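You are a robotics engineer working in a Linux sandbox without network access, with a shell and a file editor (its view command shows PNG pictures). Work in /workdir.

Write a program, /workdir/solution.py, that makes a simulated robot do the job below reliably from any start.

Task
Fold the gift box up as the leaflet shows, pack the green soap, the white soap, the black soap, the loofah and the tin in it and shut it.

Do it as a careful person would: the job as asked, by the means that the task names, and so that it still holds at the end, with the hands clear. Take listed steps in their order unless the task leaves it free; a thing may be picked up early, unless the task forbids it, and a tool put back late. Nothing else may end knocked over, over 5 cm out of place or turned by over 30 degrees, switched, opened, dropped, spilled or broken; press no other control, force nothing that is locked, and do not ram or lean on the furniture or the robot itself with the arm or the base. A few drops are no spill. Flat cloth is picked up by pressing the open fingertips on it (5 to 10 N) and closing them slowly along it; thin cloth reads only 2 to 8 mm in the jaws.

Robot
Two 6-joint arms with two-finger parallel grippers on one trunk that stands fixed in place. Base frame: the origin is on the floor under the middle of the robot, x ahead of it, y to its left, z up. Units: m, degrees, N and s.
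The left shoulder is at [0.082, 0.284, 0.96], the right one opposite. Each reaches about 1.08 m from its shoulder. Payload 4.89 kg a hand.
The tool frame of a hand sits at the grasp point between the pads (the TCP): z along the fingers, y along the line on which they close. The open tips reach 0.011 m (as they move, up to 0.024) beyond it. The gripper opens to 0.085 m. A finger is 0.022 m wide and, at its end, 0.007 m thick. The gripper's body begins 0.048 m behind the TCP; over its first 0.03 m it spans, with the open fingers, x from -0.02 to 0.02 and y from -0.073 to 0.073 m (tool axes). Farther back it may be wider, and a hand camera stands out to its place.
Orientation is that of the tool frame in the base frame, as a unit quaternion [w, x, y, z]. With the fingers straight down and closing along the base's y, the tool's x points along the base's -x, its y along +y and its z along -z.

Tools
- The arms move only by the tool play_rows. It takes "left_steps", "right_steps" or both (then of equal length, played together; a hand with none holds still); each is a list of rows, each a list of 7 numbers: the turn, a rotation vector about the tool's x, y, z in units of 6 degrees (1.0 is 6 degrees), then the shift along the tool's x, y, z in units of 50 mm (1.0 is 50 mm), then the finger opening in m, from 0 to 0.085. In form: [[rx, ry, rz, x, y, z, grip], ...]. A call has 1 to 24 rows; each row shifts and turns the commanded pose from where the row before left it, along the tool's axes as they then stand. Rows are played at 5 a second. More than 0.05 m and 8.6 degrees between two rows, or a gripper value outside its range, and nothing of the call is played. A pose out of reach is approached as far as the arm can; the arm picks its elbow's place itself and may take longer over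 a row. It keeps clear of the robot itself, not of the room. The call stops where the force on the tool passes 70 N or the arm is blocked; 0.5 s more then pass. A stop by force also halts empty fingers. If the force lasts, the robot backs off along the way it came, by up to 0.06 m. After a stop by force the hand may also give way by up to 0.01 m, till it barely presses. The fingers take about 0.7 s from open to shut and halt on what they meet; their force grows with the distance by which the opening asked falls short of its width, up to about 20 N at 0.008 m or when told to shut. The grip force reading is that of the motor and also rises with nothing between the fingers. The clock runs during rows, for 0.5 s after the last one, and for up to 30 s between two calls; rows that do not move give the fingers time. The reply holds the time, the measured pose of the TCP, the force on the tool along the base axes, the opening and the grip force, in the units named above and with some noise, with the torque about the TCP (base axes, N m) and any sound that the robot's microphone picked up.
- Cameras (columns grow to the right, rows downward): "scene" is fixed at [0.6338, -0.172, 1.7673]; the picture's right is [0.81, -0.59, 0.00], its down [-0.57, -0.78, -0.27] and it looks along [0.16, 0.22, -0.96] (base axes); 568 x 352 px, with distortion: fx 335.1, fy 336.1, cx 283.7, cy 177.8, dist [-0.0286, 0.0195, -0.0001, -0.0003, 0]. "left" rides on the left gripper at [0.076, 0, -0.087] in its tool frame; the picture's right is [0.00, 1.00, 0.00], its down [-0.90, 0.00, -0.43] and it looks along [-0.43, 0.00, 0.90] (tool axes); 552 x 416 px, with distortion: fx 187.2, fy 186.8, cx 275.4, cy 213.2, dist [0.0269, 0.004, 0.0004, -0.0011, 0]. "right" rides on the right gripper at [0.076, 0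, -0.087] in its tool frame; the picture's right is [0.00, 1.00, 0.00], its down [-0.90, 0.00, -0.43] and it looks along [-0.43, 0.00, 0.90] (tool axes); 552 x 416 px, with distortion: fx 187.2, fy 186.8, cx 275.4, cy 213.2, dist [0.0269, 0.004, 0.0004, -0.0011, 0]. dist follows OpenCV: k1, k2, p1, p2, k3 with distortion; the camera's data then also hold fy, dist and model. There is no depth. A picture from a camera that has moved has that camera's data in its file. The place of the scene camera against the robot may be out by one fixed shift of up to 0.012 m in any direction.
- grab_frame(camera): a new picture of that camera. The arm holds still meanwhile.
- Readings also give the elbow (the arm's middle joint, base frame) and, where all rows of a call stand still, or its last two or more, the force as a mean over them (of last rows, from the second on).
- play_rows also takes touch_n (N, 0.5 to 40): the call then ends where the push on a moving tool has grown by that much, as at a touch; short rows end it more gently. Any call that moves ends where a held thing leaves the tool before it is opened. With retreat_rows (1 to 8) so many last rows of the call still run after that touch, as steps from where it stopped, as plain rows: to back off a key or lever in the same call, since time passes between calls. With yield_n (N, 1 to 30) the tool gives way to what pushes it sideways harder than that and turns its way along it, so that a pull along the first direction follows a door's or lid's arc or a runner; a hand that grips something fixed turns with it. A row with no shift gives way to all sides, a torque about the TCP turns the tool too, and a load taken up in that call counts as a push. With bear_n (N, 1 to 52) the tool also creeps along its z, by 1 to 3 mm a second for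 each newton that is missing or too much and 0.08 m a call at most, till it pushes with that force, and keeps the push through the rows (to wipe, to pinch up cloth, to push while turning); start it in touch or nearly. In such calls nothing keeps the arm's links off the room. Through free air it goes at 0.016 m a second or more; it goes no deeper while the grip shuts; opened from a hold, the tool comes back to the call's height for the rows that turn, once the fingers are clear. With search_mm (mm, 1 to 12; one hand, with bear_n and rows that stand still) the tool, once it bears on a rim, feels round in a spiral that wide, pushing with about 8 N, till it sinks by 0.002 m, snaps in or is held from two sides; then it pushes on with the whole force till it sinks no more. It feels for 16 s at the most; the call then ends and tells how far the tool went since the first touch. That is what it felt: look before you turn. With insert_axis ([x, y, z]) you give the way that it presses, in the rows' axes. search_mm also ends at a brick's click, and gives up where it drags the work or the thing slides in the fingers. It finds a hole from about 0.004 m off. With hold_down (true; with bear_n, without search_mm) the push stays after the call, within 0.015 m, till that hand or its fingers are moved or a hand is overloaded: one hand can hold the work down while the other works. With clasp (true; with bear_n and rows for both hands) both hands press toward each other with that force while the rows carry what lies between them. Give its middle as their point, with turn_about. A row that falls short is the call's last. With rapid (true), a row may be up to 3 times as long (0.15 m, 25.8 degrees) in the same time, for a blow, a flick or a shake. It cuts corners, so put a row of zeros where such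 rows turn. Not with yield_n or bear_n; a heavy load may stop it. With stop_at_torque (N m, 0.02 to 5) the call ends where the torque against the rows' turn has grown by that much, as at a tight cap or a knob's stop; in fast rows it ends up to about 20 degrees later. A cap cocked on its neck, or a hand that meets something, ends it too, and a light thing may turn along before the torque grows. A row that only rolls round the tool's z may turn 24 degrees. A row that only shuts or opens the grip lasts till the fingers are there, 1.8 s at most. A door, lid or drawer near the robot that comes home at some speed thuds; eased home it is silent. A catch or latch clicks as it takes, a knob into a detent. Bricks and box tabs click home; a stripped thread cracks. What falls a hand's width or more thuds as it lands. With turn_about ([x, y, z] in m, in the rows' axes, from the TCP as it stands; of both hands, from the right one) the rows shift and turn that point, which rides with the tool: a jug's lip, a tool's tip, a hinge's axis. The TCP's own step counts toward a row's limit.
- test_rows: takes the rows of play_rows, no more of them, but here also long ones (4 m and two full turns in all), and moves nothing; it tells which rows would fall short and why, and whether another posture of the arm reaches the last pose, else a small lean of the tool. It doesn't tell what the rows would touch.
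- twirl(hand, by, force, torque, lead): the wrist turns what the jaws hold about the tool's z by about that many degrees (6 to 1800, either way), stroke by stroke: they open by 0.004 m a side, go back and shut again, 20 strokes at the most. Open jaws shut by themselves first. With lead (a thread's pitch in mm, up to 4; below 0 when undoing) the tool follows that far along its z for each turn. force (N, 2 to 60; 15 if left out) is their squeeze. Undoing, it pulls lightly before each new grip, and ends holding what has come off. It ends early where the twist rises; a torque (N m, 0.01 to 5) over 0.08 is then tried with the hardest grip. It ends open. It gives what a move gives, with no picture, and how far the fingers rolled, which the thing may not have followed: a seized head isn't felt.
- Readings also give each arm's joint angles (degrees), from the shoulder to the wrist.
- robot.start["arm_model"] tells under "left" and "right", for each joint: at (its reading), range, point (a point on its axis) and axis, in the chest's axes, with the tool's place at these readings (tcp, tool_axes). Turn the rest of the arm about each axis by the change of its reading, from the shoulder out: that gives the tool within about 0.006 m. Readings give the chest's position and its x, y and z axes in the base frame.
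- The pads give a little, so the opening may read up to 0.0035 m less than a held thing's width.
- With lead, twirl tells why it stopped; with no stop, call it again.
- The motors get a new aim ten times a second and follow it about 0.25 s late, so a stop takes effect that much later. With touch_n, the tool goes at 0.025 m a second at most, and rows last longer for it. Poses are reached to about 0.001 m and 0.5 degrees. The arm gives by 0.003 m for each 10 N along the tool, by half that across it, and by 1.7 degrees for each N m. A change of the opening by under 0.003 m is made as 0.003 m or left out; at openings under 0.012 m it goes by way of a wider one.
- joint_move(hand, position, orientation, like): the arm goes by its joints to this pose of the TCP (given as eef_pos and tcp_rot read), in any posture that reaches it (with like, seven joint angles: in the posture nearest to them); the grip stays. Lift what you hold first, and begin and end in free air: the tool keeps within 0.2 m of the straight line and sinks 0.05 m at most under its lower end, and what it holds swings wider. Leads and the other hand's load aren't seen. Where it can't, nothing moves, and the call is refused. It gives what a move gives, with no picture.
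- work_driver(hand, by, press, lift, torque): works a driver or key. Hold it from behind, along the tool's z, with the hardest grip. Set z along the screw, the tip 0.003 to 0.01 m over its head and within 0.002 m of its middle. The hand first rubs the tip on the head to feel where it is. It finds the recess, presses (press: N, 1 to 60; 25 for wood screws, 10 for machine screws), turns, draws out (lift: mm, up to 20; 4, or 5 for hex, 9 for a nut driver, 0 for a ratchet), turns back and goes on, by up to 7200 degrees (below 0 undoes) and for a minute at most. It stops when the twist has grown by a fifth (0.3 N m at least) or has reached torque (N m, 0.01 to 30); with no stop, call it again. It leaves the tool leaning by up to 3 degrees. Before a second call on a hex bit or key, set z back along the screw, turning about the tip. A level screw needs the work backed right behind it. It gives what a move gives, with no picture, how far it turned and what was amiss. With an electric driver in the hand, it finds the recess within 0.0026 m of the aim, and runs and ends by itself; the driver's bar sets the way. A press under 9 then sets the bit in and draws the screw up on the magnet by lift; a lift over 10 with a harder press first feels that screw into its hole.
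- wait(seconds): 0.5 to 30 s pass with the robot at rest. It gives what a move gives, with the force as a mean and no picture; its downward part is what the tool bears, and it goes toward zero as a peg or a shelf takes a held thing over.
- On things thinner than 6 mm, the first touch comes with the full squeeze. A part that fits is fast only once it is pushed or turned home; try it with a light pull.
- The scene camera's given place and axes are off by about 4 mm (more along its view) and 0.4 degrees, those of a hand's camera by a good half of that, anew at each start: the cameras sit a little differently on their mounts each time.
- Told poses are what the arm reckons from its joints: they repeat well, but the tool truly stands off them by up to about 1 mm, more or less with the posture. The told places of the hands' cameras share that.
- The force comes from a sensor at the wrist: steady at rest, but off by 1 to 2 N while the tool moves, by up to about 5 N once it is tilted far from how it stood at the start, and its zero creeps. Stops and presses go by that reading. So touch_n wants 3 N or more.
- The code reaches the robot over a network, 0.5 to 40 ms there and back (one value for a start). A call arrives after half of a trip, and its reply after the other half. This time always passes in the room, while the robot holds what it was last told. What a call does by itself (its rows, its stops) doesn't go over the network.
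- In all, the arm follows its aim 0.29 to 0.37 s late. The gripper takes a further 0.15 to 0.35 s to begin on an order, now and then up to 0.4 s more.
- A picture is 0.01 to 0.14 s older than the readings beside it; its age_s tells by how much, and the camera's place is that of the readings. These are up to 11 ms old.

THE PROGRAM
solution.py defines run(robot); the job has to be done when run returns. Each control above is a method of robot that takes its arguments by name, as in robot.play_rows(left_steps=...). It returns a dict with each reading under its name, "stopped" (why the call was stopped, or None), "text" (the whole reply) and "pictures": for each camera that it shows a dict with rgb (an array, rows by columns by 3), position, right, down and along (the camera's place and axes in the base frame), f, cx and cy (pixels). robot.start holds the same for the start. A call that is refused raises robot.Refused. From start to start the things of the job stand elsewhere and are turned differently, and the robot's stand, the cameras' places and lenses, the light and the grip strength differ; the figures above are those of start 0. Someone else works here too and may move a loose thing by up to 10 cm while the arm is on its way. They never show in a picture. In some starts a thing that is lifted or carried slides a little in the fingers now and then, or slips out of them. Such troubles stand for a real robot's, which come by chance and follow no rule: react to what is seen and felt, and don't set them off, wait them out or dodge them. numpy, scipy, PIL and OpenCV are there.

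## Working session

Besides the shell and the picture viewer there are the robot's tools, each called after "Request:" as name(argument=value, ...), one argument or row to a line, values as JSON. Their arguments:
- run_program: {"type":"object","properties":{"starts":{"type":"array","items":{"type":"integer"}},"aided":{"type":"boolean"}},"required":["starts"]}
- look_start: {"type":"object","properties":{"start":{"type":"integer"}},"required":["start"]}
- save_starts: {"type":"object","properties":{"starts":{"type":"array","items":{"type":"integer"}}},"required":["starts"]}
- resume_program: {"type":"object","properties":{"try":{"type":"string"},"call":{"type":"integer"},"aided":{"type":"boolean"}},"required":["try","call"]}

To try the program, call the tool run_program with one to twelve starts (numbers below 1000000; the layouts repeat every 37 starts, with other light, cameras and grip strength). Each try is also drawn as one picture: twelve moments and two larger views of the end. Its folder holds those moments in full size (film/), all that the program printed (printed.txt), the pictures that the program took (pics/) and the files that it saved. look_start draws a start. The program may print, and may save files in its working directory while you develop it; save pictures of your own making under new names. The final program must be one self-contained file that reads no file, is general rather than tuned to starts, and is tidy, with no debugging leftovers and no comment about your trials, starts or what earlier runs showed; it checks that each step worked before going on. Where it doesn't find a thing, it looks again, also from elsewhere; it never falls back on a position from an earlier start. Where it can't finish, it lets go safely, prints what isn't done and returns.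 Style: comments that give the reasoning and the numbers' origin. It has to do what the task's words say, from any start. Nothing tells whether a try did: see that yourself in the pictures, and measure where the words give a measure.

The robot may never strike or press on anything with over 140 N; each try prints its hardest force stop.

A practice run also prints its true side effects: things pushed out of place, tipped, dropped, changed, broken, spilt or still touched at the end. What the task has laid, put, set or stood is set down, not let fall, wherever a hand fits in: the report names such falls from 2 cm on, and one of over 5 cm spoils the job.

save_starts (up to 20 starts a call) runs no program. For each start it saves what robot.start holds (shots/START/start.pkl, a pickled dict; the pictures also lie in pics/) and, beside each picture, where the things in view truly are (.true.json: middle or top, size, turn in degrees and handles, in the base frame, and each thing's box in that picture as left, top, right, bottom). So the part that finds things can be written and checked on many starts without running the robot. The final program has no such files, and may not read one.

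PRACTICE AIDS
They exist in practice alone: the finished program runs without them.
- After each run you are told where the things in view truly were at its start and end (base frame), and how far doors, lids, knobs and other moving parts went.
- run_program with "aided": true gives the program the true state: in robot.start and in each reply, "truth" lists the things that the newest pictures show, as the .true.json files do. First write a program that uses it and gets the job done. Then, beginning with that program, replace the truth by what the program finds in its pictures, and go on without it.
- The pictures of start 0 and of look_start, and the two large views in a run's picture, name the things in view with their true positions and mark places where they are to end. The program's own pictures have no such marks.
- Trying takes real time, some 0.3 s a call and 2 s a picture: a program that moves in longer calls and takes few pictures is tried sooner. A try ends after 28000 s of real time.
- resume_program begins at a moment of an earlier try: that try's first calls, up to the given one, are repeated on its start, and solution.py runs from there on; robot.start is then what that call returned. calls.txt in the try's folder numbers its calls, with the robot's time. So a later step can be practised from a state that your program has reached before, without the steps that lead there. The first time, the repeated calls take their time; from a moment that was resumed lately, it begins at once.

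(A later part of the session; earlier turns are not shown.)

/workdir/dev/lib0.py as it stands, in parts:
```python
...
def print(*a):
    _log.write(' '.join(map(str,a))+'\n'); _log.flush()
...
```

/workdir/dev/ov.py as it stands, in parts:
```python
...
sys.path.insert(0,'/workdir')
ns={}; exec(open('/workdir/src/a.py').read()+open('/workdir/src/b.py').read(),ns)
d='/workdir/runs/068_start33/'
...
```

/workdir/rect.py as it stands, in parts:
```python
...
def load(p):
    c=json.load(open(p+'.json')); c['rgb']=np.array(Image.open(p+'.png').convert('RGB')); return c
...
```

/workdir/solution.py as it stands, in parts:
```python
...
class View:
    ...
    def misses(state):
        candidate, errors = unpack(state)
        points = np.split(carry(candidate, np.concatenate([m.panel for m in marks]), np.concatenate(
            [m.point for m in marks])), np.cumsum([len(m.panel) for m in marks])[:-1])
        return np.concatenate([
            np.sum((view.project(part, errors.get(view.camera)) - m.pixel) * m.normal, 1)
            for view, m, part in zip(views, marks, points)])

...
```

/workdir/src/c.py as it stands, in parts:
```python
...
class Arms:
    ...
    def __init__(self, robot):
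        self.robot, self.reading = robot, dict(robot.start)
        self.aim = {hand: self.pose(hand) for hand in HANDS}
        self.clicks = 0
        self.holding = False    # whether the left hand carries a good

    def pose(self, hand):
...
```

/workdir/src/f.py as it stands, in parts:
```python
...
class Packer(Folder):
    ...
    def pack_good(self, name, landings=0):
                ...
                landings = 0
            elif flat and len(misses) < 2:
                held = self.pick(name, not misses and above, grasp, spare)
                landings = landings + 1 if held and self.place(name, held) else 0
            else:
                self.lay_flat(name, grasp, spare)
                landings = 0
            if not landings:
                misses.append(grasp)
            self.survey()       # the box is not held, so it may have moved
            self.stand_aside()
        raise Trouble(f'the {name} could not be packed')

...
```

Request:
run_program(
  starts=[41,63,148,187,225,264,302,341,379,417],
)

```text
start 41: the program ran to its end; ended at 737 s after 374 calls; force stops 0; side effects: none; picture: runs/080_start41/film.png
truly, at the start (base frame, m): gift box middle [0.791, -0.031, 0.741], turned 152.0 degrees; green soap middle [0.741, 0.231, 0.758], turned -73.0 degrees; gift box inside top [0.79, -0.033, 0.743], turned 152.0 degrees; white soap middle [0.827, 0.251, 0.758], turned -84.0 degrees; black soap middle [0.913, 0.272, 0.758], turned -72.0 degrees; loofah middle [0.857, 0.344, 0.758], turned -77.0 degrees; tin middle [0.759, 0.321, 0.758], turned -77.0 degrees; gift box right lid wing middle [0.608, -0.145, 0.741], turned to 0.0 degrees (shut 90.0, open 0.0); gift box right back ear middle [0.642, -0.059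, 0.741], turned to 0.0 degrees (shut 90.0, open 0.0); goods board middle [0.818, 0.288, 0.744], turned -77.0 degrees; gift box lid middle [0.706, -0.193, 0.741], turned to -0.0 degrees (shut 90.0, open 0.0); gift box lid flap middle [0.667, -0.268, 0.741], turned to 0.0 degrees (shut 90.0, open 0.0); gift box back wall middle [0.747, -0.115, 0.741], turned to -0.0 degrees (shut 90.0, open 0.0); gift box right side middle [0.685, 0.024, 0.741], turned to 0.0 degrees (shut 90.0, open 0.0); gift box right front ear middle [0.73, 0.11, 0.741], turned to -0.0 degrees (shut 90.0, open 0.0); gift box left lid wing middle [0.801, -0.246, 0.741], turned to 0.0 degrees (shut 90.0, open 0.0)
truly, at the end (base frame, m): gift box inside top [0.741, 0.01, 0.743], turned 180.0 degrees; gift box wall top middle [0.741, 0.08, 0.787], turned to 88.5 degrees (shut 90.0, open 0.0); gift box front wall middle [0.741, 0.084, 0.764], turned to 89.3 degrees (shut 90.0, open 0.0); gift box inner wall middle [0.741, 0.076, 0.765], turned to 90.5 degrees (shut 90.0, open 0.0); gift box lid flap middle [0.741, 0.072, 0.767], turned to 86.1 degrees (shut 90.0, open 0.0); gift box lid middle [0.741, 0.005, 0.786], turned to 93.5 degrees (shut 90.0, open 0.0); goods board middle [0.818, 0.288, 0.744], turned -77.0 degrees; gift box left side middle [0.837, 0.011, 0.764], turned to 91.0 degrees (shut 90.0, open 0.0); gift box right lid wing middle [0.648, 0.008, 0.769], turned to 87.5 degrees (shut 90.0, open 0.0); gift box right side middle [0.644, 0.012, 0.764], turned to 89.3 degrees (shut 90.0, open 0.0); gift box back wall middle [0.741, -0.061, 0.764], turned to 87.2 degrees (shut 90.0, open 0.0)
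truly, parts that move: gift box right lid wing turns from 90 (shut) to 0 (open) degrees: 0 at the start, 0 to 148.3 on the way, 87.5 at the end; gift box right back ear turns from 90 (shut) to 0 (open) degrees: 0 at the start, -64.9 to 153.4 on the way, 89.6 at the end; gift box lid turns from 90 (shut) to 0 (open) degrees: -0 at the start, -0.7 to 93.5 on the way, 93.5 at the end; gift box lid flap turns from 90 (shut) to 0 (open) degrees: 0 at the start, -23.5 to 114 on the way, 86.1 at the end; gift box back wall turns from 90 (shut) to 0 (open) degrees: -0 at the start, -0 to 91.1 on the way, 87.2 at the end; gift box right side turns from 90 (shut) to 0 (open) degrees: 0 at the start, 0 to 156.4 on the way, 89.3 at the end; gift box right front ear turns from 90 (shut) to 0 (open) degrees: -0 at the start, -64.9 to 153.3 on the way, 89.6 at the end; gift box left lid wing turns from 90 (shut) to 0 (open) degrees: 0 at the start, 0 to 148.5 on the way, 87.9 at the end
The box is folded, packed and shut.

start 63: the program ran to its end; ended at 767 s after 396 calls; force stops 0; side effects: none; picture: runs/080_start63/film.png
truly, at the start (base frame, m): gift box middle [0.844, -0.024, 0.741], turned 148.0 degrees; green soap middle [0.749, 0.271, 0.758], turned -99.0 degrees; gift box inside top [0.843, -0.025, 0.743], turned 148.0 degrees; white soap middle [0.835, 0.252, 0.758], turned -110.0 degrees; black soap middle [0.921, 0.232, 0.758], turned -98.0 degrees; loofah middle [0.902, 0.322, 0.758], turned -103.0 degrees; tin middle [0.805, 0.344, 0.758], turned -103.0 degrees; goods board middle [0.844, 0.289, 0.744], turned -103.0 degrees; gift box right lid wing middle [0.652, -0.122, 0.741], turned to 0.0 degrees (shut 90.0, open 0.0);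 gift box right back ear middle [0.693, -0.039, 0.741], turned to 0.0 degrees (shut 90.0, open 0.0); gift box right front ear middle [0.795, 0.122, 0.741], turned to -0.0 degrees (shut 90.0, open 0.0); gift box lid flap middle [0.7, -0.25, 0.741], turned to 0.0 degrees (shut 90.0, open 0.0); gift box lid middle [0.745, -0.179, 0.741], turned to -0.0 degrees (shut 90.0, open 0.0); gift box back wall middle [0.793, -0.103, 0.741], turned to -0.0 degrees (shut 90.0, open 0.0); gift box right side middle [0.743, 0.04, 0.741], turned to 0.0 degrees (shut 90.0, open 0.0); gift box left lid wing middle [0.836, -0.239, 0.741], turned to 0.0 degrees (shut 90.0, open 0.0)
truly, at the end (base frame, m): gift box inside top [0.79, 0.012, 0.743], turned -180.0 degrees; gift box wall top middle [0.79, 0.082, 0.787], turned to 87.2 degrees (shut 90.0, open 0.0); gift box front wall middle [0.79, 0.086, 0.764], turned to 89.3 degrees (shut 90.0, open 0.0); gift box inner wall middle [0.79, 0.079, 0.765], turned to 91.9 degrees (shut 90.0, open 0.0); gift box lid flap middle [0.79, 0.075, 0.767], turned to 88.0 degrees (shut 90.0, open 0.0); gift box lid middle [0.79, 0.008, 0.786], turned to 91.9 degrees (shut 90.0, open 0.0); gift box right lid wing middle [0.697, 0.011, 0.769], turned to 87.5 degrees (shut 90.0, open 0.0); goods board middle [0.844, 0.289, 0.744], turned -103.0 degrees; gift box right side middle [0.693, 0.014, 0.764], turned to 89.2 degrees (shut 90.0, open 0.0); gift box left side middle [0.887, 0.014, 0.764], turned to 89.5 degrees (shut 90.0, open 0.0); gift box back wall middle [0.79, -0.058, 0.764], turned to 88.8 degrees (shut 90.0, open 0.0); gift box right back ear middle [0.719, -0.055, 0.764], turned to 89.5 degrees (shut 90.0, open 0.0)
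truly, parts that move: gift box right lid wing turns from 90 (shut) to 0 (open) degrees: 0 at the start, 0 to 148.7 on the way, 87.5 at the end; gift box right back ear turns from 90 (shut) to 0 (open) degrees: 0 at the start, -55.6 to 153.9 on the way, 89.5 at the end; gift box right front ear turns from 90 (shut) to 0 (open) degrees: -0 at the start, -55.7 to 153.1 on the way, 89.6 at the end; gift box lid flap turns from 90 (shut) to 0 (open) degrees: 0 at the start, -22.9 to 114.2 on the way, 88 at the end; gift box lid turns from 90 (shut) to 0 (open) degrees: -0 at the start, -0.5 to 91.9 on the way, 91.9 at the end; gift box back wall turns from 90 (shut) to 0 (open) degrees: -0 at the start, -0 to 90.9 on the way, 88.8 at the end; gift box right side turns from 90 (shut) to 0 (open) degrees: 0 at the start, 0 to 153.6 on the way, 89.2 at the end; gift box left lid wing turns from 90 (shut) to 0 (open) degrees: 0 at the start, 0 to 148.9 on the way, 87.6 at the end
The box is folded, packed and shut.

start 148: the program ran to its end; ended at 699 s after 368 calls; force stops 0; side effects: none; picture: runs/080_start148/film.png
truly, at the start (base frame, m): gift box middle [0.791, -0.045, 0.741], turned 175.0 degrees; green soap middle [0.744, 0.23, 0.758], turned -80.0 degrees; gift box inside top [0.791, -0.047, 0.743], turned 175.0 degrees; white soap middle [0.831, 0.239, 0.758], turned -91.0 degrees; black soap middle [0.919, 0.248, 0.758], turned -79.0 degrees; loofah middle [0.873, 0.326, 0.758], turned -84.0 degrees; tin middle [0.773, 0.317, 0.758], turned -84.0 degrees; gift box right back ear middle [0.664, -0.127, 0.741], turned to 0.0 degrees (shut 90.0, open 0.0); gift box right lid wing middle [0.665, -0.22, 0.741], turned to 0.0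 degrees (shut 90.0, open 0.0); gift box right side middle [0.672, -0.034, 0.741], turned to 0.0 degrees (shut 90.0, open 0.0); gift box lid middle [0.774, -0.228, 0.741], turned to 0.0 degrees (shut 90.0, open 0.0); gift box back wall middle [0.782, -0.139, 0.741], turned to -0.0 degrees (shut 90.0, open 0.0); gift box lid flap middle [0.766, -0.312, 0.741], turned to 0.0 degrees (shut 90.0, open 0.0); gift box right front ear middle [0.682, 0.062, 0.741], turned to -0.0 degrees (shut 90.0, open 0.0); goods board middle [0.827, 0.277, 0.744], turned -84.0 degrees; gift box front wall middle [0.8, 0.048, 0.741], turned to -0.0 degrees (shut 90.0, open 0.0)
truly, at the end (base frame, m): gift box inside top [0.743, 0.009, 0.743], turned 180.0 degrees; gift box wall top middle [0.743, 0.08, 0.786], turned to 92.0 degrees (shut 90.0, open 0.0); gift box front wall middle [0.743, 0.083, 0.764], turned to 89.4 degrees (shut 90.0, open 0.0); gift box inner wall middle [0.743, 0.076, 0.764], turned to 87.1 degrees (shut 90.0, open 0.0); gift box lid flap middle [0.743, 0.072, 0.766], turned to 86.4 degrees (shut 90.0, open 0.0); gift box lid middle [0.743, 0.004, 0.785], turned to 93.2 degrees (shut 90.0, open 0.0); goods board middle [0.827, 0.277, 0.744], turned -84.0 degrees; gift box left side middle [0.839, 0.01, 0.764], turned to 89.4 degrees (shut 90.0, open 0.0); gift box right lid wing middle [0.65, 0.008, 0.768], turned to 87.6 degrees (shut 90.0, open 0.0); gift box right side middle [0.646, 0.012, 0.764], turned to 89.4 degrees (shut 90.0, open 0.0); gift box back wall middle [0.742, -0.061, 0.764], turned to 87.7 degrees (shut 90.0, open 0.0); gift box leaflet middle [1.124, -0.052, 0.873], turned -78.0 degrees
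truly, parts that move: gift box right back ear turns from 90 (shut) to 0 (open) degrees: 0 at the start, -54.7 to 152.4 on the way, 89.4 at the end; gift box right lid wing turns from 90 (shut) to 0 (open) degrees: 0 at the start, 0 to 148.5 on the way, 87.6 at the end; gift box right side turns from 90 (shut) to 0 (open) degrees: 0 at the start, 0 to 153.4 on the way, 89.4 at the end; gift box lid turns from 90 (shut) to 0 (open) degrees: 0 at the start, -0.6 to 93.2 on the way, 93.2 at the end; gift box back wall turns from 90 (shut) to 0 (open) degrees: -0 at the start, -0 to 90.7 on the way, 87.7 at the end; gift box lid flap turns from 90 (shut) to 0 (open) degrees: 0 at the start, -23.4 to 114 on the way, 86.4 at the end; gift box right front ear turns from 90 (shut) to 0 (open) degrees: -0 at the start, -54.8 to 153.8 on the way, 89.6 at the end; gift box front wall turns from 90 (shut) to 0 (open) degrees: -0 at the start, -0 to 90.6 on the way, 89.4 at the end
The box is folded, packed and shut.

start 187: the program ran to its end; ended at 708 s after 373 calls; force stops 0; side effects: none; picture: runs/080_start187/film.png
truly, at the start (base frame, m): gift box middle [0.8, -0.06, 0.741], turned 155.0 degrees; green soap middle [0.721, 0.265, 0.758], turned -87.0 degrees; gift box inside top [0.8, -0.061, 0.743], turned 155.0 degrees; white soap middle [0.809, 0.262, 0.758], turned -98.0 degrees; black soap middle [0.897, 0.26, 0.758], turned -86.0 degrees; loofah middle [0.861, 0.344, 0.758], turned -91.0 degrees; tin middle [0.761, 0.347, 0.758], turned -91.0 degrees; gift box right lid wing middle [0.623, -0.183, 0.741], turned to 0.0 degrees (shut 90.0, open 0.0); gift box right back ear middle [0.653, -0.095, 0.741], turned to 0.0 degrees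 (shut 90.0, open 0.0); gift box right side middle [0.692, -0.01, 0.741], turned to 0.0 degrees (shut 90.0, open 0.0); gift box lid middle [0.723, -0.226, 0.741], turned to 0.0 degrees (shut 90.0, open 0.0); gift box back wall middle [0.761, -0.145, 0.741], turned to -0.0 degrees (shut 90.0, open 0.0); gift box lid flap middle [0.687, -0.303, 0.741], turned to 0.0 degrees (shut 90.0, open 0.0); gift box right front ear middle [0.733, 0.078, 0.741], turned to -0.0 degrees (shut 90.0, open 0.0); gift box left lid wing middle [0.821, -0.275, 0.741], turned to 0.0 degrees (shut 90.0, open 0.0); goods board middle [0.81, 0.3, 0.744], turned -91.0 degrees
truly, at the end (base frame, m): gift box inside top [0.741, 0.013, 0.743], turned 179.0 degrees; gift box wall top middle [0.742, 0.083, 0.787], turned to 87.1 degrees (shut 90.0, open 0.0); gift box front wall middle [0.742, 0.086, 0.764], turned to 89.3 degrees (shut 90.0, open 0.0); gift box inner wall middle [0.742, 0.079, 0.765], turned to 92.0 degrees (shut 90.0, open 0.0); gift box lid flap middle [0.742, 0.075, 0.766], turned to 87.2 degrees (shut 90.0, open 0.0); gift box lid middle [0.741, 0.008, 0.785], turned to 92.6 degrees (shut 90.0, open 0.0); goods board middle [0.81, 0.301, 0.744], turned -91.0 degrees; gift box left side middle [0.838, 0.014, 0.764], turned to 89.3 degrees (shut 90.0, open 0.0); gift box right lid wing middle [0.649, 0.012, 0.768], turned to 87.5 degrees (shut 90.0, open 0.0); gift box right side middle [0.645, 0.016, 0.764], turned to 89.3 degrees (shut 90.0, open 0.0); gift box back wall middle [0.741, -0.058, 0.764], turned to 88.5 degrees (shut 90.0, open 0.0); gift box leaflet middle [1.135, -0.059, 0.873], turned -99.0 degrees
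truly, parts that move: gift box right lid wing turns from 90 (shut) to 0 (open) degrees: 0 at the start, 0 to 147.1 on the way, 87.5 at the end; gift box right back ear turns from 90 (shut) to 0 (open) degrees: 0 at the start, -55.6 to 152.7 on the way, 89.5 at the end; gift box right side turns from 90 (shut) to 0 (open) degrees: 0 at the start, 0 to 153.6 on the way, 89.3 at the end; gift box lid turns from 90 (shut) to 0 (open) degrees: 0 at the start, -1.5 to 92.6 on the way, 92.6 at the end; gift box back wall turns from 90 (shut) to 0 (open) degrees: -0 at the start, -0 to 90.9 on the way, 88.5 at the end; gift box lid flap turns from 90 (shut) to 0 (open) degrees: 0 at the start, -22.7 to 113.5 on the way, 87.2 at the end; gift box right front ear turns from 90 (shut) to 0 (open) degrees: -0 at the start, -55.6 to 152.4 on the way, 89.6 at the end; gift box left lid wing turns from 90 (shut) to 0 (open) degrees: 0 at the start, 0 to 147.9 on the way, 87.5 at the end
The box is folded, packed and shut.

start 225: the program ran to its end; ended at 713 s after 367 calls; force stops 0; side effects: none; picture: runs/080_start225/film.png
truly, at the start (base frame, m): gift box middle [0.795, -0.026, 0.741], turned 178.0 degrees; green soap middle [0.724, 0.234, 0.758], turned -73.0 degrees; gift box inside top [0.795, -0.028, 0.743], turned 178.0 degrees; white soap middle [0.809, 0.254, 0.758], turned -84.0 degrees; black soap middle [0.895, 0.275, 0.758], turned -72.0 degrees; loofah middle [0.839, 0.347, 0.758], turned -77.0 degrees; tin middle [0.741, 0.324, 0.758], turned -77.0 degrees; gift box right back ear middle [0.673, -0.116, 0.741], turned to 0.0 degrees (shut 90.0, open 0.0); gift box right lid wing middle [0.679, -0.208, 0.741], turned to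 0.0 degrees (shut 90.0, open 0.0); gift box right side middle [0.675, -0.022, 0.741], turned to 0.0 degrees (shut 90.0, open 0.0); gift box back wall middle [0.791, -0.12, 0.741], turned to -0.0 degrees (shut 90.0, open 0.0); gift box lid middle [0.788, -0.209, 0.741], turned to 0.0 degrees (shut 90.0, open 0.0); gift box lid flap middle [0.785, -0.294, 0.741], turned to 0.0 degrees (shut 90.0, open 0.0); gift box right front ear middle [0.679, 0.075, 0.741], turned to -0.0 degrees (shut 90.0, open 0.0); goods board middle [0.8, 0.291, 0.744], turned -77.0 degrees; gift box left lid wing middle [0.897, -0.216, 0.741], turned to 0.0 degrees (shut 90.0, open 0.0)
truly, at the end (base frame, m): gift box inside top [0.74, 0.01, 0.743], turned 180.0 degrees; gift box wall top middle [0.74, 0.08, 0.787], turned to 86.2 degrees (shut 90.0, open 0.0); gift box front wall middle [0.74, 0.083, 0.764], turned to 89.4 degrees (shut 90.0, open 0.0); gift box inner wall middle [0.74, 0.076, 0.765], turned to 92.9 degrees (shut 90.0, open 0.0); gift box lid flap middle [0.74, 0.072, 0.767], turned to 87.5 degrees (shut 90.0, open 0.0); gift box lid middle [0.74, 0.005, 0.786], turned to 92.3 degrees (shut 90.0, open 0.0); goods board middle [0.801, 0.291, 0.744], turned -77.0 degrees; gift box left side middle [0.836, 0.011, 0.764], turned to 91.0 degrees (shut 90.0, open 0.0); gift box right lid wing middle [0.647, 0.008, 0.769], turned to 87.5 degrees (shut 90.0, open 0.0); gift box right side middle [0.643, 0.012, 0.764], turned to 89.2 degrees (shut 90.0, open 0.0); gift box back wall middle [0.74, -0.061, 0.764], turned to 88.3 degrees (shut 90.0, open 0.0)
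truly, parts that move: gift box right back ear turns from 90 (shut) to 0 (open) degrees: 0 at the start, -58 to 153.9 on the way, 89.4 at the end; gift box right lid wing turns from 90 (shut) to 0 (open) degrees: 0 at the start, 0 to 148.2 on the way, 87.5 at the end; gift box right side turns from 90 (shut) to 0 (open) degrees: 0 at the start, 0 to 154.3 on the way, 89.2 at the end; gift box back wall turns from 90 (shut) to 0 (open) degrees: -0 at the start, -0 to 91.2 on the way, 88.3 at the end; gift box lid turns from 90 (shut) to 0 (open) degrees: 0 at the start, -0.4 to 92.3 on the way, 92.3 at the end; gift box lid flap turns from 90 (shut) to 0 (open) degrees: 0 at the start, -22.6 to 114.1 on the way, 87.5 at the end; gift box right front ear turns from 90 (shut) to 0 (open) degrees: -0 at the start, -58 to 153 on the way, 89.6 at the end; gift box left lid wing turns from 90 (shut) to 0 (open) degrees: 0 at the start, 0 to 148.6 on the way, 87.9 at the end
The box is folded, packed and shut.

start 264: the program ran to its end; ended at 737 s after 383 calls; force stops 0; side effects: none; picture: runs/080_start264/film.png
truly, at the start (base frame, m): gift box middle [0.784, -0.036, 0.741], turned -154.0 degrees; green soap middle [0.717, 0.247, 0.758], turned -91.0 degrees; gift box inside top [0.785, -0.038, 0.743], turned -154.0 degrees; white soap middle [0.805, 0.24, 0.758], turned -102.0 degrees; black soap middle [0.893, 0.232, 0.758], turned -90.0 degrees; loofah middle [0.862, 0.318, 0.758], turned -95.0 degrees; tin middle [0.762, 0.326, 0.758], turned -95.0 degrees; gift box right side middle [0.677, -0.088, 0.741], turned to 0.0 degrees (shut 90.0, open 0.0); gift box right front ear middle [0.635, -0.001, 0.741], turned to -0.0 degrees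 (shut 90.0, open 0.0); gift box right back ear middle [0.718, -0.173, 0.741], turned to 0.0 degrees (shut 90.0, open 0.0); gift box right lid wing middle [0.767, -0.251, 0.741], turned to 0.0 degrees (shut 90.0, open 0.0); gift box front wall middle [0.743, 0.048, 0.741], turned to -0.0 degrees (shut 90.0, open 0.0); gift box wall top middle [0.732, 0.072, 0.741], turned to -0.0 degrees (shut 90.0, open 0.0); gift box back wall middle [0.825, -0.121, 0.741], turned to -0.0 degrees (shut 90.0, open 0.0); gift box inner wall middle [0.721, 0.095, 0.741], turned to 0.0 degrees (shut 90.0, open 0.0); goods board middle [0.808, 0.277, 0.744], turned -95.0 degrees
truly, at the end (base frame, m): gift box inside top [0.741, 0.011, 0.743], turned -180.0 degrees; gift box wall top middle [0.741, 0.081, 0.787], turned to 88.0 degrees (shut 90.0, open 0.0); gift box front wall middle [0.741, 0.084, 0.764], turned to 89.3 degrees (shut 90.0, open 0.0); gift box inner wall middle [0.741, 0.077, 0.765], turned to 91.1 degrees (shut 90.0, open 0.0); gift box lid flap middle [0.741, 0.073, 0.766], turned to 87.9 degrees (shut 90.0, open 0.0); gift box lid middle [0.741, 0.007, 0.785], turned to 92.0 degrees (shut 90.0, open 0.0); goods board middle [0.808, 0.278, 0.744], turned -95.0 degrees; gift box left side middle [0.838, 0.013, 0.764], turned to 89.2 degrees (shut 90.0, open 0.0); gift box right lid wing middle [0.648, 0.009, 0.769], turned to 87.5 degrees (shut 90.0, open 0.0); gift box right side middle [0.644, 0.012, 0.764], turned to 89.2 degrees (shut 90.0, open 0.0); gift box back wall middle [0.741, -0.06, 0.764], turned to 88.8 degrees (shut 90.0, open 0.0); gift box leaflet middle [1.132, -0.02, 0.873], turned -101.0 degrees
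truly, parts that move: gift box right side turns from 90 (shut) to 0 (open) degrees: 0 at the start, 0 to 153.5 on the way, 89.2 at the end; gift box right front ear turns from 90 (shut) to 0 (open) degrees: -0 at the start, -55.4 to 153.2 on the way, 89.6 at the end; gift box right back ear turns from 90 (shut) to 0 (open) degrees: 0 at the start, -55.4 to 153.8 on the way, 89.8 at the end; gift box right lid wing turns from 90 (shut) to 0 (open) degrees: 0 at the start, 0 to 148.8 on the way, 87.5 at the end; gift box front wall turns from 90 (shut) to 0 (open) degrees: -0 at the start, -0 to 90.6 on the way, 89.3 at the end; gift box wall top turns from 90 (shut) to 0 (open) degrees: -0 at the start, -0 to 98.6 on the way, 88 at the end; gift box back wall turns from 90 (shut) to 0 (open) degrees: -0 at the start, -0 to 90.9 on the way, 88.8 at the end; gift box inner wall turns from 90 (shut) to 0 (open) degrees: 0 at the start, 0 to 110.1 on the way, 91.1 at the end
The box is folded, packed and shut.

start 302: the program ran to its end; ended at 697 s after 365 calls; force stops 0; side effects: none; picture: runs/080_start302/film.png
truly, at the start (base frame, m): gift box middle [0.797, -0.005, 0.741], turned 174.0 degrees; green soap middle [0.755, 0.24, 0.758], turned -84.0 degrees; gift box inside top [0.796, -0.007, 0.743], turned 174.0 degrees; white soap middle [0.843, 0.243, 0.758], turned -95.0 degrees; black soap middle [0.931, 0.247, 0.758], turned -83.0 degrees; loofah middle [0.89, 0.328, 0.758], turned -88.0 degrees; tin middle [0.79, 0.324, 0.758], turned -88.0 degrees; gift box right back ear middle [0.668, -0.085, 0.741], turned to 0.0 degrees (shut 90.0, open 0.0); gift box right side middle [0.678, 0.008, 0.741], turned to 0.0 degrees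 (shut 90.0, open 0.0); gift box right lid wing middle [0.667, -0.178, 0.741], turned to 0.0 degrees (shut 90.0, open 0.0); gift box right front ear middle [0.689, 0.104, 0.741], turned to -0.0 degrees (shut 90.0, open 0.0); gift box back wall middle [0.786, -0.099, 0.741], turned to -0.0 degrees (shut 90.0, open 0.0); gift box lid middle [0.776, -0.187, 0.741], turned to 0.0 degrees (shut 90.0, open 0.0); gift box front wall middle [0.807, 0.088, 0.741], turned to -0.0 degrees (shut 90.0, open 0.0); gift box lid flap middle [0.766, -0.271, 0.741], turned to 0.0 degrees (shut 90.0, open 0.0); gift box wall top middle [0.81, 0.114, 0.741], turned to -0.0 degrees (shut 90.0, open 0.0)
truly, at the end (base frame, m): gift box inside top [0.743, 0.011, 0.743], turned -180.0 degrees; gift box wall top middle [0.743, 0.081, 0.787], turned to 87.4 degrees (shut 90.0, open 0.0); gift box front wall middle [0.743, 0.084, 0.764], turned to 89.3 degrees (shut 90.0, open 0.0); gift box inner wall middle [0.743, 0.077, 0.765], turned to 91.7 degrees (shut 90.0, open 0.0); gift box lid flap middle [0.743, 0.073, 0.767], turned to 86.3 degrees (shut 90.0, open 0.0); gift box lid middle [0.743, 0.005, 0.786], turned to 93.3 degrees (shut 90.0, open 0.0); goods board middle [0.842, 0.281, 0.744], turned -88.0 degrees; gift box left side middle [0.84, 0.013, 0.764], turned to 89.3 degrees (shut 90.0, open 0.0); gift box right lid wing middle [0.651, 0.007, 0.769], turned to 87.7 degrees (shut 90.0, open 0.0); gift box right side middle [0.647, 0.012, 0.764], turned to 90.1 degrees (shut 90.0, open 0.0); gift box back wall middle [0.744, -0.06, 0.764], turned to 87.4 degrees (shut 90.0, open 0.0); gift box leaflet middle [1.119, -0.074, 0.873], turned -109.0 degrees
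truly, parts that move: gift box right back ear turns from 90 (shut) to 0 (open) degrees: 0 at the start, -62.6 to 152.2 on the way, 89.4 at the end; gift box right side turns from 90 (shut) to 0 (open) degrees: 0 at the start, 0 to 155.7 on the way, 90.1 at the end; gift box right lid wing turns from 90 (shut) to 0 (open) degrees: 0 at the start, -0.2 to 149 on the way, 87.7 at the end; gift box right front ear turns from 90 (shut) to 0 (open) degrees: -0 at the start, -62.6 to 152.9 on the way, 89.6 at the end; gift box back wall turns from 90 (shut) to 0 (open) degrees: -0 at the start, -0 to 90.9 on the way, 87.4 at the end; gift box lid turns from 90 (shut) to 0 (open) degrees: 0 at the start, -0.4 to 93.3 on the way, 93.3 at the end; gift box front wall turns from 90 (shut) to 0 (open) degrees: -0 at the start, -0 to 90.5 on the way, 89.3 at the end; gift box lid flap turns from 90 (shut) to 0 (open) degrees: 0 at the start, -23.6 to 114.3 on the way, 86.3 at the end
The box is folded, packed and shut.

start 341: the program ran to its end; ended at 707 s after 365 calls; force stops 0; side effects: none; picture: runs/080_start341/film.png
truly, at the start (base frame, m): gift box middle [0.811, -0.054, 0.741], turned 173.0 degrees; green soap middle [0.738, 0.26, 0.758], turned -88.0 degrees; gift box inside top [0.81, -0.055, 0.743], turned 173.0 degrees; white soap middle [0.826, 0.257, 0.758], turned -99.0 degrees; black soap middle [0.914, 0.254, 0.758], turned -87.0 degrees; loofah middle [0.879, 0.338, 0.758], turned -92.0 degrees; tin middle [0.779, 0.342, 0.758], turned -92.0 degrees; gift box right back ear middle [0.681, -0.132, 0.741], turned to 0.0 degrees (shut 90.0, open 0.0); gift box right side middle [0.692, -0.039, 0.741], turned to 0.0 degrees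 (shut 90.0, open 0.0); gift box right lid wing middle [0.68, -0.225, 0.741], turned to 0.0 degrees (shut 90.0, open 0.0); gift box right front ear middle [0.704, 0.057, 0.741], turned to -0.0 degrees (shut 90.0, open 0.0); gift box back wall middle [0.799, -0.147, 0.741], turned to -0.0 degrees (shut 90.0, open 0.0); goods board middle [0.828, 0.295, 0.744], turned -92.0 degrees; gift box lid middle [0.788, -0.236, 0.741], turned to 0.0 degrees (shut 90.0, open 0.0); gift box front wall middle [0.822, 0.04, 0.741], turned to -0.0 degrees (shut 90.0, open 0.0); gift box wall top middle [0.825, 0.066, 0.741], turned to -0.0 degrees (shut 90.0, open 0.0)
truly, at the end (base frame, m): gift box inside top [0.739, 0.009, 0.743], turned 180.0 degrees; gift box wall top middle [0.74, 0.079, 0.787], turned to 89.4 degrees (shut 90.0, open 0.0); gift box front wall middle [0.74, 0.083, 0.764], turned to 89.3 degrees (shut 90.0, open 0.0); gift box inner wall middle [0.74, 0.075, 0.764], turned to 89.7 degrees (shut 90.0, open 0.0); gift box lid flap middle [0.74, 0.071, 0.766], turned to 86.6 degrees (shut 90.0, open 0.0); gift box lid middle [0.739, 0.004, 0.785], turned to 93.1 degrees (shut 90.0, open 0.0); goods board middle [0.828, 0.295, 0.744], turned -92.0 degrees; gift box left side middle [0.836, 0.011, 0.764], turned to 89.3 degrees (shut 90.0, open 0.0); gift box right lid wing middle [0.647, 0.007, 0.768], turned to 87.5 degrees (shut 90.0, open 0.0); gift box right side middle [0.643, 0.011, 0.764], turned to 89.3 degrees (shut 90.0, open 0.0); gift box back wall middle [0.739, -0.062, 0.764], turned to 87.8 degrees (shut 90.0, open 0.0); gift box leaflet middle [1.156, -0.023, 0.873], turned -92.0 degrees
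truly, parts that move: gift box right back ear turns from 90 (shut) to 0 (open) degrees: 0 at the start, -57.6 to 151.4 on the way, 89.4 at the end; gift box right side turns from 90 (shut) to 0 (open) degrees: 0 at the start, 0 to 154.2 on the way, 89.3 at the end; gift box right lid wing turns from 90 (shut) to 0 (open) degrees: 0 at the start, 0 to 148.9 on the way, 87.5 at the end; gift box right front ear turns from 90 (shut) to 0 (open) degrees: -0 at the start, -57.6 to 153.3 on the way, 89.6 at the end; gift box back wall turns from 90 (shut) to 0 (open) degrees: -0 at the start, -0 to 90.9 on the way, 87.8 at the end; gift box lid turns from 90 (shut) to 0 (open) degrees: 0 at the start, -0.3 to 93.1 on the way, 93.1 at the end; gift box front wall turns from 90 (shut) to 0 (open) degrees: -0 at the start, -0 to 90.6 on the way, 89.3 at the end; gift box wall top turns from 90 (shut) to 0 (open) degrees: -0 at the start, -0.1 to 98.6 on the way, 89.4 at the end
The box is folded, packed and shut.

start 379: the program ran to its end; ended at 709 s after 372 calls; force stops 0; side effects: none; picture: runs/080_start379/film.png
truly, at the start (base frame, m): gift box middle [0.81, -0.06, 0.741], turned 157.0 degrees; green soap middle [0.718, 0.238, 0.758], turned -79.0 degrees; gift box inside top [0.809, -0.062, 0.743], turned 157.0 degrees; white soap middle [0.805, 0.248, 0.758], turned -90.0 degrees; black soap middle [0.893, 0.258, 0.758], turned -78.0 degrees; loofah middle [0.845, 0.336, 0.758], turned -83.0 degrees; tin middle [0.746, 0.325, 0.758], turned -83.0 degrees; gift box right back ear middle [0.664, -0.099, 0.741], turned to 0.0 degrees (shut 90.0, open 0.0); gift box right lid wing middle [0.636, -0.188, 0.741], turned to 0.0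 degrees (shut 90.0, open 0.0); gift box right side middle [0.701, -0.013, 0.741], turned to 0.0 degrees (shut 90.0, open 0.0); gift box back wall middle [0.772, -0.147, 0.741], turned to -0.0 degrees (shut 90.0, open 0.0); gift box lid middle [0.737, -0.229, 0.741], turned to 0.0 degrees (shut 90.0, open 0.0); gift box right front ear middle [0.739, 0.076, 0.741], turned to -0.0 degrees (shut 90.0, open 0.0); gift box lid flap middle [0.703, -0.306, 0.741], turned to 0.0 degrees (shut 90.0, open 0.0); gift box front wall middle [0.847, 0.026, 0.741], turned to -0.0 degrees (shut 90.0, open 0.0); goods board middle [0.801, 0.286, 0.744], turned -83.0 degrees
truly, at the end (base frame, m): gift box inside top [0.741, 0.011, 0.743], turned -179.0 degrees; gift box wall top middle [0.74, 0.081, 0.787], turned to 88.0 degrees (shut 90.0, open 0.0); gift box front wall middle [0.74, 0.085, 0.764], turned to 89.3 degrees (shut 90.0, open 0.0); gift box inner wall middle [0.74, 0.077, 0.765], turned to 91.1 degrees (shut 90.0, open 0.0); gift box lid flap middle [0.74, 0.074, 0.767], turned to 89.2 degrees (shut 90.0, open 0.0); gift box lid middle [0.741, 0.008, 0.786], turned to 91.0 degrees (shut 90.0, open 0.0); goods board middle [0.801, 0.286, 0.744], turned -83.0 degrees; gift box left side middle [0.837, 0.014, 0.764], turned to 89.1 degrees (shut 90.0, open 0.0); gift box right lid wing middle [0.648, 0.009, 0.769], turned to 87.5 degrees (shut 90.0, open 0.0); gift box right side middle [0.644, 0.012, 0.764], turned to 89.1 degrees (shut 90.0, open 0.0); gift box back wall middle [0.741, -0.059, 0.764], turned to 89.8 degrees (shut 90.0, open 0.0)
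truly, parts that move: gift box right back ear turns from 90 (shut) to 0 (open) degrees: 0 at the start, -65.7 to 151.8 on the way, 89.5 at the end; gift box right lid wing turns from 90 (shut) to 0 (open) degrees: 0 at the start, 0 to 148.8 on the way, 87.5 at the end; gift box right side turns from 90 (shut) to 0 (open) degrees: 0 at the start, 0 to 156.7 on the way, 89.1 at the end; gift box back wall turns from 90 (shut) to 0 (open) degrees: -0 at the start, -0 to 90.8 on the way, 89.8 at the end; gift box lid turns from 90 (shut) to 0 (open) degrees: 0 at the start, -0.6 to 91 on the way, 91 at the end; gift box right front ear turns from 90 (shut) to 0 (open) degrees: -0 at the start, -65.7 to 152.2 on the way, 89.6 at the end; gift box lid flap turns from 90 (shut) to 0 (open) degrees: 0 at the start, -23.4 to 113.8 on the way, 89.2 at the end; gift box front wall turns from 90 (shut) to 0 (open) degrees: -0 at the start, -0 to 90.6 on the way, 89.3 at the end
The box is folded, packed and shut.

start 417: the program ran to its end; ended at 759 s after 397 calls; force stops 0; side effects: none; picture: runs/080_start417/film.png
truly, at the start (base frame, m): gift box middle [0.791, -0.016, 0.741], turned 161.0 degrees; green soap middle [0.731, 0.301, 0.758], turned -108.0 degrees; gift box inside top [0.791, -0.017, 0.743], turned 161.0 degrees; white soap middle [0.813, 0.269, 0.758], turned -119.0 degrees; black soap middle [0.894, 0.236, 0.758], turned -107.0 degrees; loofah middle [0.89, 0.327, 0.758], turned -112.0 degrees; tin middle [0.797, 0.364, 0.758], turned -112.0 degrees; gift box right back ear middle [0.649, -0.066, 0.741], turned to 0.0 degrees (shut 90.0, open 0.0); gift box right lid wing middle [0.628, -0.156, 0.741], turned to 0.0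 degrees (shut 90.0, open 0.0); gift box right side middle [0.679, 0.023, 0.741], turned to 0.0 degrees (shut 90.0, open 0.0); gift box lid middle [0.732, -0.189, 0.741], turned to 0.0 degrees (shut 90.0, open 0.0); gift box back wall middle [0.761, -0.105, 0.741], turned to -0.0 degrees (shut 90.0, open 0.0); gift box lid flap middle [0.705, -0.269, 0.741], turned to 0.0 degrees (shut 90.0, open 0.0); gift box right front ear middle [0.71, 0.114, 0.741], turned to -0.0 degrees (shut 90.0, open 0.0); gift box front wall middle [0.822, 0.074, 0.741], turned to -0.0 degrees (shut 90.0, open 0.0); gift box left lid wing middle [0.834, -0.227, 0.741], turned to 0.0 degrees (shut 90.0, open 0.0)
truly, at the end (base frame, m): gift box inside top [0.741, 0.009, 0.743], turned -179.0 degrees; gift box wall top middle [0.74, 0.079, 0.787], turned to 86.4 degrees (shut 90.0, open 0.0); gift box front wall middle [0.74, 0.082, 0.764], turned to 89.3 degrees (shut 90.0, open 0.0); gift box inner wall middle [0.74, 0.075, 0.765], turned to 92.7 degrees (shut 90.0, open 0.0); gift box lid flap middle [0.74, 0.071, 0.766], turned to 87.6 degrees (shut 90.0, open 0.0); gift box lid middle [0.741, 0.004, 0.786], turned to 92.3 degrees (shut 90.0, open 0.0); gift box left side middle [0.838, 0.012, 0.764], turned to 89.2 degrees (shut 90.0, open 0.0); goods board middle [0.827, 0.304, 0.744], turned -112.0 degrees; gift box right lid wing middle [0.648, 0.006, 0.769], turned to 87.5 degrees (shut 90.0, open 0.0); gift box right side middle [0.644, 0.009, 0.764], turned to 89.2 degrees (shut 90.0, open 0.0); gift box back wall middle [0.742, -0.062, 0.764], turned to 88.6 degrees (shut 90.0, open 0.0); gift box leaflet middle [1.145, -0.023, 0.873], turned -75.0 degrees
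truly, parts that move: gift box right back ear turns from 90 (shut) to 0 (open) degrees: 0 at the start, -56.4 to 152.9 on the way, 89.4 at the end; gift box right lid wing turns from 90 (shut) to 0 (open) degrees: 0 at the start, 0 to 146.9 on the way, 87.5 at the end; gift box right side turns from 90 (shut) to 0 (open) degrees: 0 at the start, 0 to 153.8 on the way, 89.2 at the end; gift box lid turns from 90 (shut) to 0 (open) degrees: 0 at the start, -1.2 to 92.3 on the way, 92.3 at the end; gift box back wall turns from 90 (shut) to 0 (open) degrees: -0 at the start, -0 to 90.7 on the way, 88.6 at the end; gift box lid flap turns from 90 (shut) to 0 (open) degrees: 0 at the start, -22.8 to 113.6 on the way, 87.6 at the end; gift box right front ear turns from 90 (shut) to 0 (open) degrees: -0 at the start, -56.4 to 152.8 on the way, 89.6 at the end; gift box front wall turns from 90 (shut) to 0 (open) degrees: -0 at the start, -0 to 90.5 on the way, 89.3 at the end
The box is folded, packed and shut.
```

```bash
cd /workdir && cat > dev/verify.py <<'E'
import sys,glob,json,numpy as np
from PIL import Image,ImageDraw
runs=sorted(glob.glob('/workdir/runs/%s*'%sys.argv[1]),key=lambda d:int(d.split('start')[-1]))
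W,H=256,200; cols=5; rows=-(-len(runs)//cols)
im=Image.new('RGB',(W*cols,2*H*rows))
for i,d in enumerate(runs):
    L=sorted(glob.glob(d+'/pics/*_left.png'),key=lambda f:int(f.split('/')[-1].split('_')[0]))
    # the last straight-down look
    down=[f for f in L if abs(json.load(open(f[:-3]+'json'))['right'][0])>0.9]
    a=Image.open(down[-1]).crop((146,70,406,273)).resize((W,H)); b=Image.open(L[-1]).crop((130,40,552,370)).resize((W,H))
    x,y=W*(i%cols),2*H*(i//cols); im.paste(a,(x,y)); im.paste(b,(x,y+H))
    ImageDraw.Draw(im).text((x+3,y+3),d.split('_')[-1],fill=(255,255,0))
im.save('/workdir/pics/v.png')
E
python3 dev/verify.py 080; wc -l runs/080*/printed.txt | head -12; head -c 600 runs/080_start41/calls.txt
```

```text
  1 runs/080_start148/printed.txt
  1 runs/080_start187/printed.txt
  1 runs/080_start225/printed.txt
  1 runs/080_start264/printed.txt
  1 runs/080_start302/printed.txt
  1 runs/080_start341/printed.txt
  1 runs/080_start379/printed.txt
  1 runs/080_start41/printed.txt
  1 runs/080_start417/printed.txt
  1 runs/080_start63/printed.txt
 10 total
1 0.1 s grab_frame
2 3.5 s play_rows
3 3.5 s grab_frame
4 3.6 s grab_frame
5 7.1 s play_rows
6 7.1 s grab_frame
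7 7.2 s grab_frame
8 12.3 s play_rows
9 12.3 s grab_frame
10 12.3 s grab_frame
11 15.3 s play_rows
12 15.3 s grab_frame
13 15.3 s grab_frame
14 18.4 s play_rows
15 20.6 s play_rows
16 21.4 s play_rows
17 24.4 s play_rows
18 24.5 s grab_frame
19 24.5 s grab_frame
20 27.1 s play_rows
21 29.1 s play_rows
22 30.6 s play_rows
23 33.9 s play_rows
24 35.0 s play_rows
25 36.9 s play_rows
26 36.9 s grab_frame
27 36.9 s grab_frame
28 39.1 s play_rows
29 41.0 s play_rows
30 42.5 s play_rows
31 
```

View /workdir/pics/v.png

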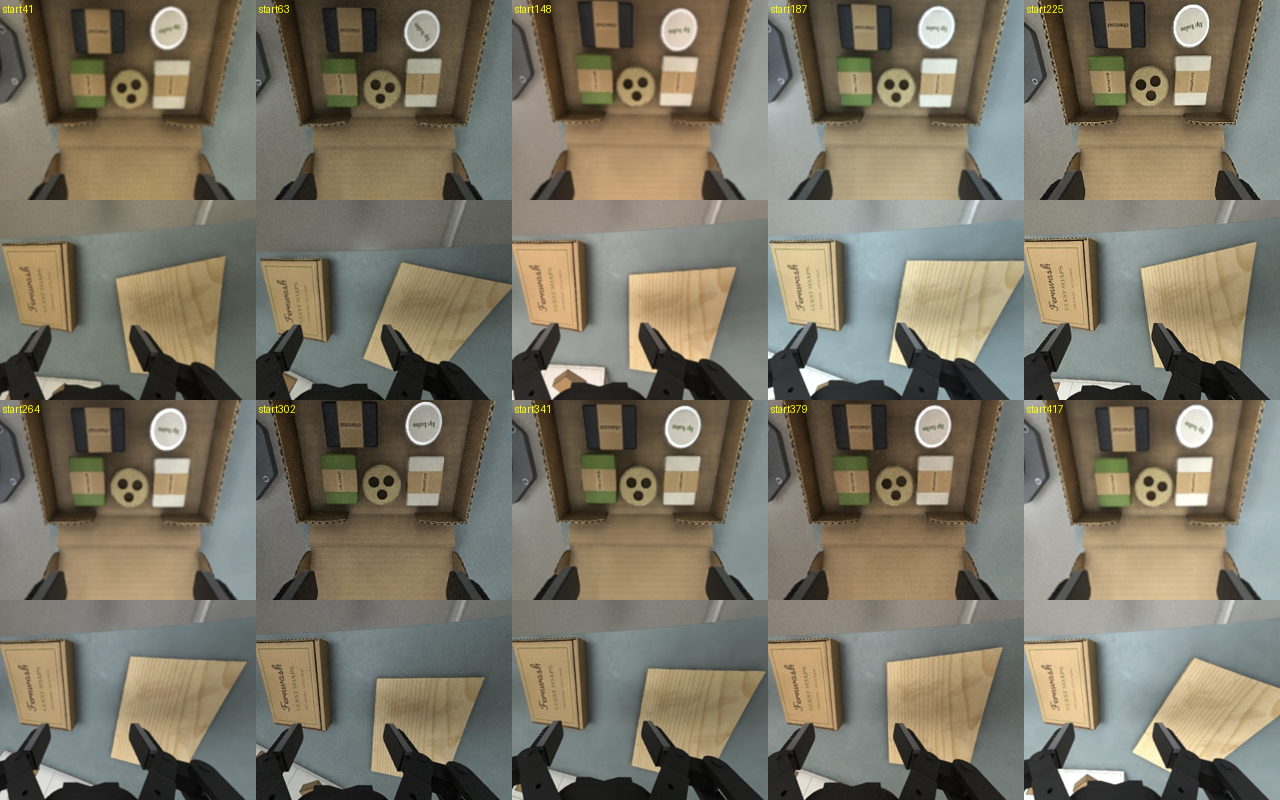

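```bash
cd /workdir && cat > dev/packs.py <<'E'
import sys,glob,json,numpy as np
from PIL import Image,ImageDraw
out=[]
for d in sorted(glob.glob('/workdir/runs/%s*'%sys.argv[1]),key=lambda d:int(d.split('start')[-1])):
    F=sorted(glob.glob(d+'/pics/*_*.png'),key=lambda f:int(f.split('/')[-1].split('_')[0]))
    s=''; fs=[]
    for f in F:
        j=json.load(open(f[:-3]+'json'))
        if f.endswith('right.png'): s+='r'
        elif f.endswith('left.png'):
            k='D' if abs(j['right'][0])>0.9 and j['position'][2]>0.93 else 'l'; s+=k
            if 'D' in s: fs.append(f)
    s=s[s.index('Dl') -3 if 'Dl' in s else 0:]
    print(d.split('_')[-1],len(F),s[-75:])
E
python3 dev/packs.py 080; for s in 63 264 417 341; do echo $s $(grep -c wait runs/080_start$s/calls.txt) $(grep -c test_rows runs/080_start$s/calls.txt) $(grep -n -m1 test_rows runs/080_start$s/calls.txt); done
```

```text
start41 87 rDDDllrDDDllrDDDllrDDDllrDDDllrDDlrrlr
start63 92 rDDDllrDDDllrDDDllrDDDllrDDDllrDDllrDDlrrlr
start148 85 rDDDllrDDDllrDDDllrDDDllrDDDllrDDlrrlr
start187 87 rDDDllrDDDllrDDDllrDDDllrDDDllrDDlrrlr
start225 85 rDDDllrDDDllrDDDllrDDDllrDDDllrDDlrrlr
start264 91 rDDDllrDllrDDDllrDDDllrDDDllrDDDllrDDlrrlr
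start302 85 rDDDllrDDDllrDDDllrDDDllrDDDllrDDlrrlr
start341 85 rDDDllrDDDllrDDDllrDDDllrDDDllrDDlrrlr
start379 87 rDDDllrDDDllrDDDllrDDDllrDDDllrDDlrrlr
start417 93 rDDDllrDDDllrDDDllrDDDllrDDDllrDDDllrDDlrrlr
63 12 21 206:206 436.5 s test_rows
264 12 19 205:205 427.0 s test_rows
417 12 20 206:206 424.7 s test_rows
341 12 17 197:197 412.4 s test_rows
```

```bash
cd /workdir && python3 - <<'E'
import glob,json
from PIL import Image,ImageDraw
sel={63:(-21,-7),264:(-47,-30),417:(-52,-30)}
W,H=213,160
im=Image.new('RGB',(W*6,H*6))
for r,(s,(a,b)) in enumerate(sel.items()):
    F=sorted(glob.glob('runs/080_start%d/pics/*_*.png'%s),key=lambda f:int(f.split('/')[-1].split('_')[0]))
    fs=[f for f in F[a:b] if f.endswith('left.png')][:12]
    for i,f in enumerate(fs):
        x,y=W*(i%6),H*(2*r+i//6); im.paste(Image.open(f).crop((76,20,476,320)).resize((W,H)),(x,y)); ImageDraw.Draw(im).text((x+2,y+2),'%d %s'%(s,f.split('/')[-1][:3]),fill=(255,255,0))
im.save('pics/v.png')
E
```

```text
(no output)
```

View /workdir/pics/v.png

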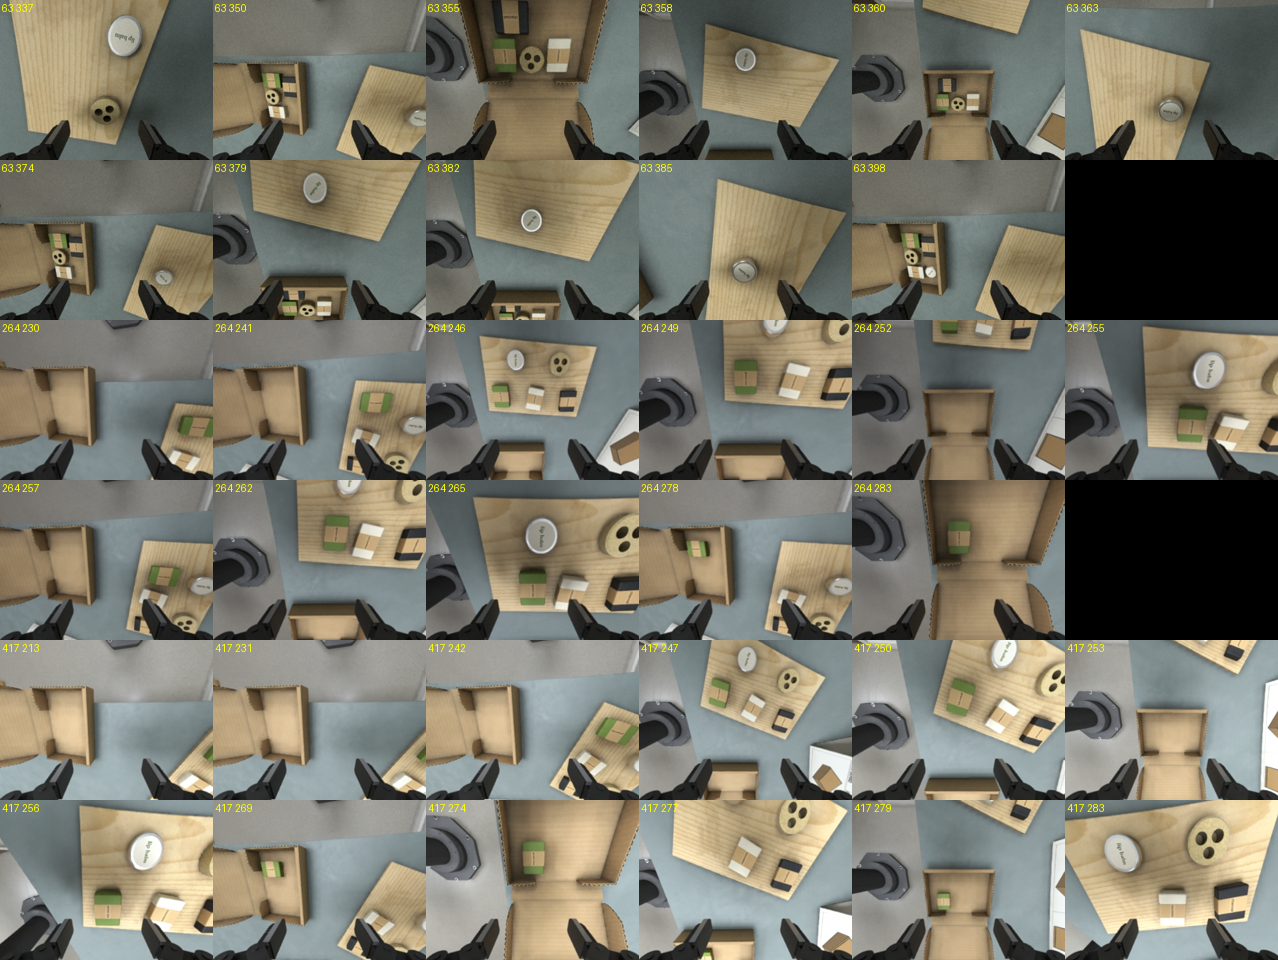

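```bash
cd /workdir && python3 - <<'E'
def sub(p,a,b):
    s=open(p).read(); assert s.count(a)==1,(p,a); open(p,'w').write(s.replace(a,b))
sub('src/c.py' if 'self.holding = False\n                    return False' in open('src/c.py').read() else 'src/a.py',
'''                    self.holding = False
                    return False''','''                    print('A good has slipped out of the fingers.')
                    self.holding = False
                    return False''')
sub('src/f.py','''                misses.append(grasp)
''','''                print(f'The {name} is not in its place yet, so it is looked for again.')
                misses.append(grasp)
''')
E
./B final && cp solution.py dev/final_v2.py && python3 -c "print([(s,s%37) for s in (454,492,530,568,606,644,683,722,761,805)])"
```

```text
[(454, 10), (492, 11), (530, 12), (568, 13), (606, 14), (644, 15), (683, 17), (722, 19), (761, 21), (805, 28)]
```

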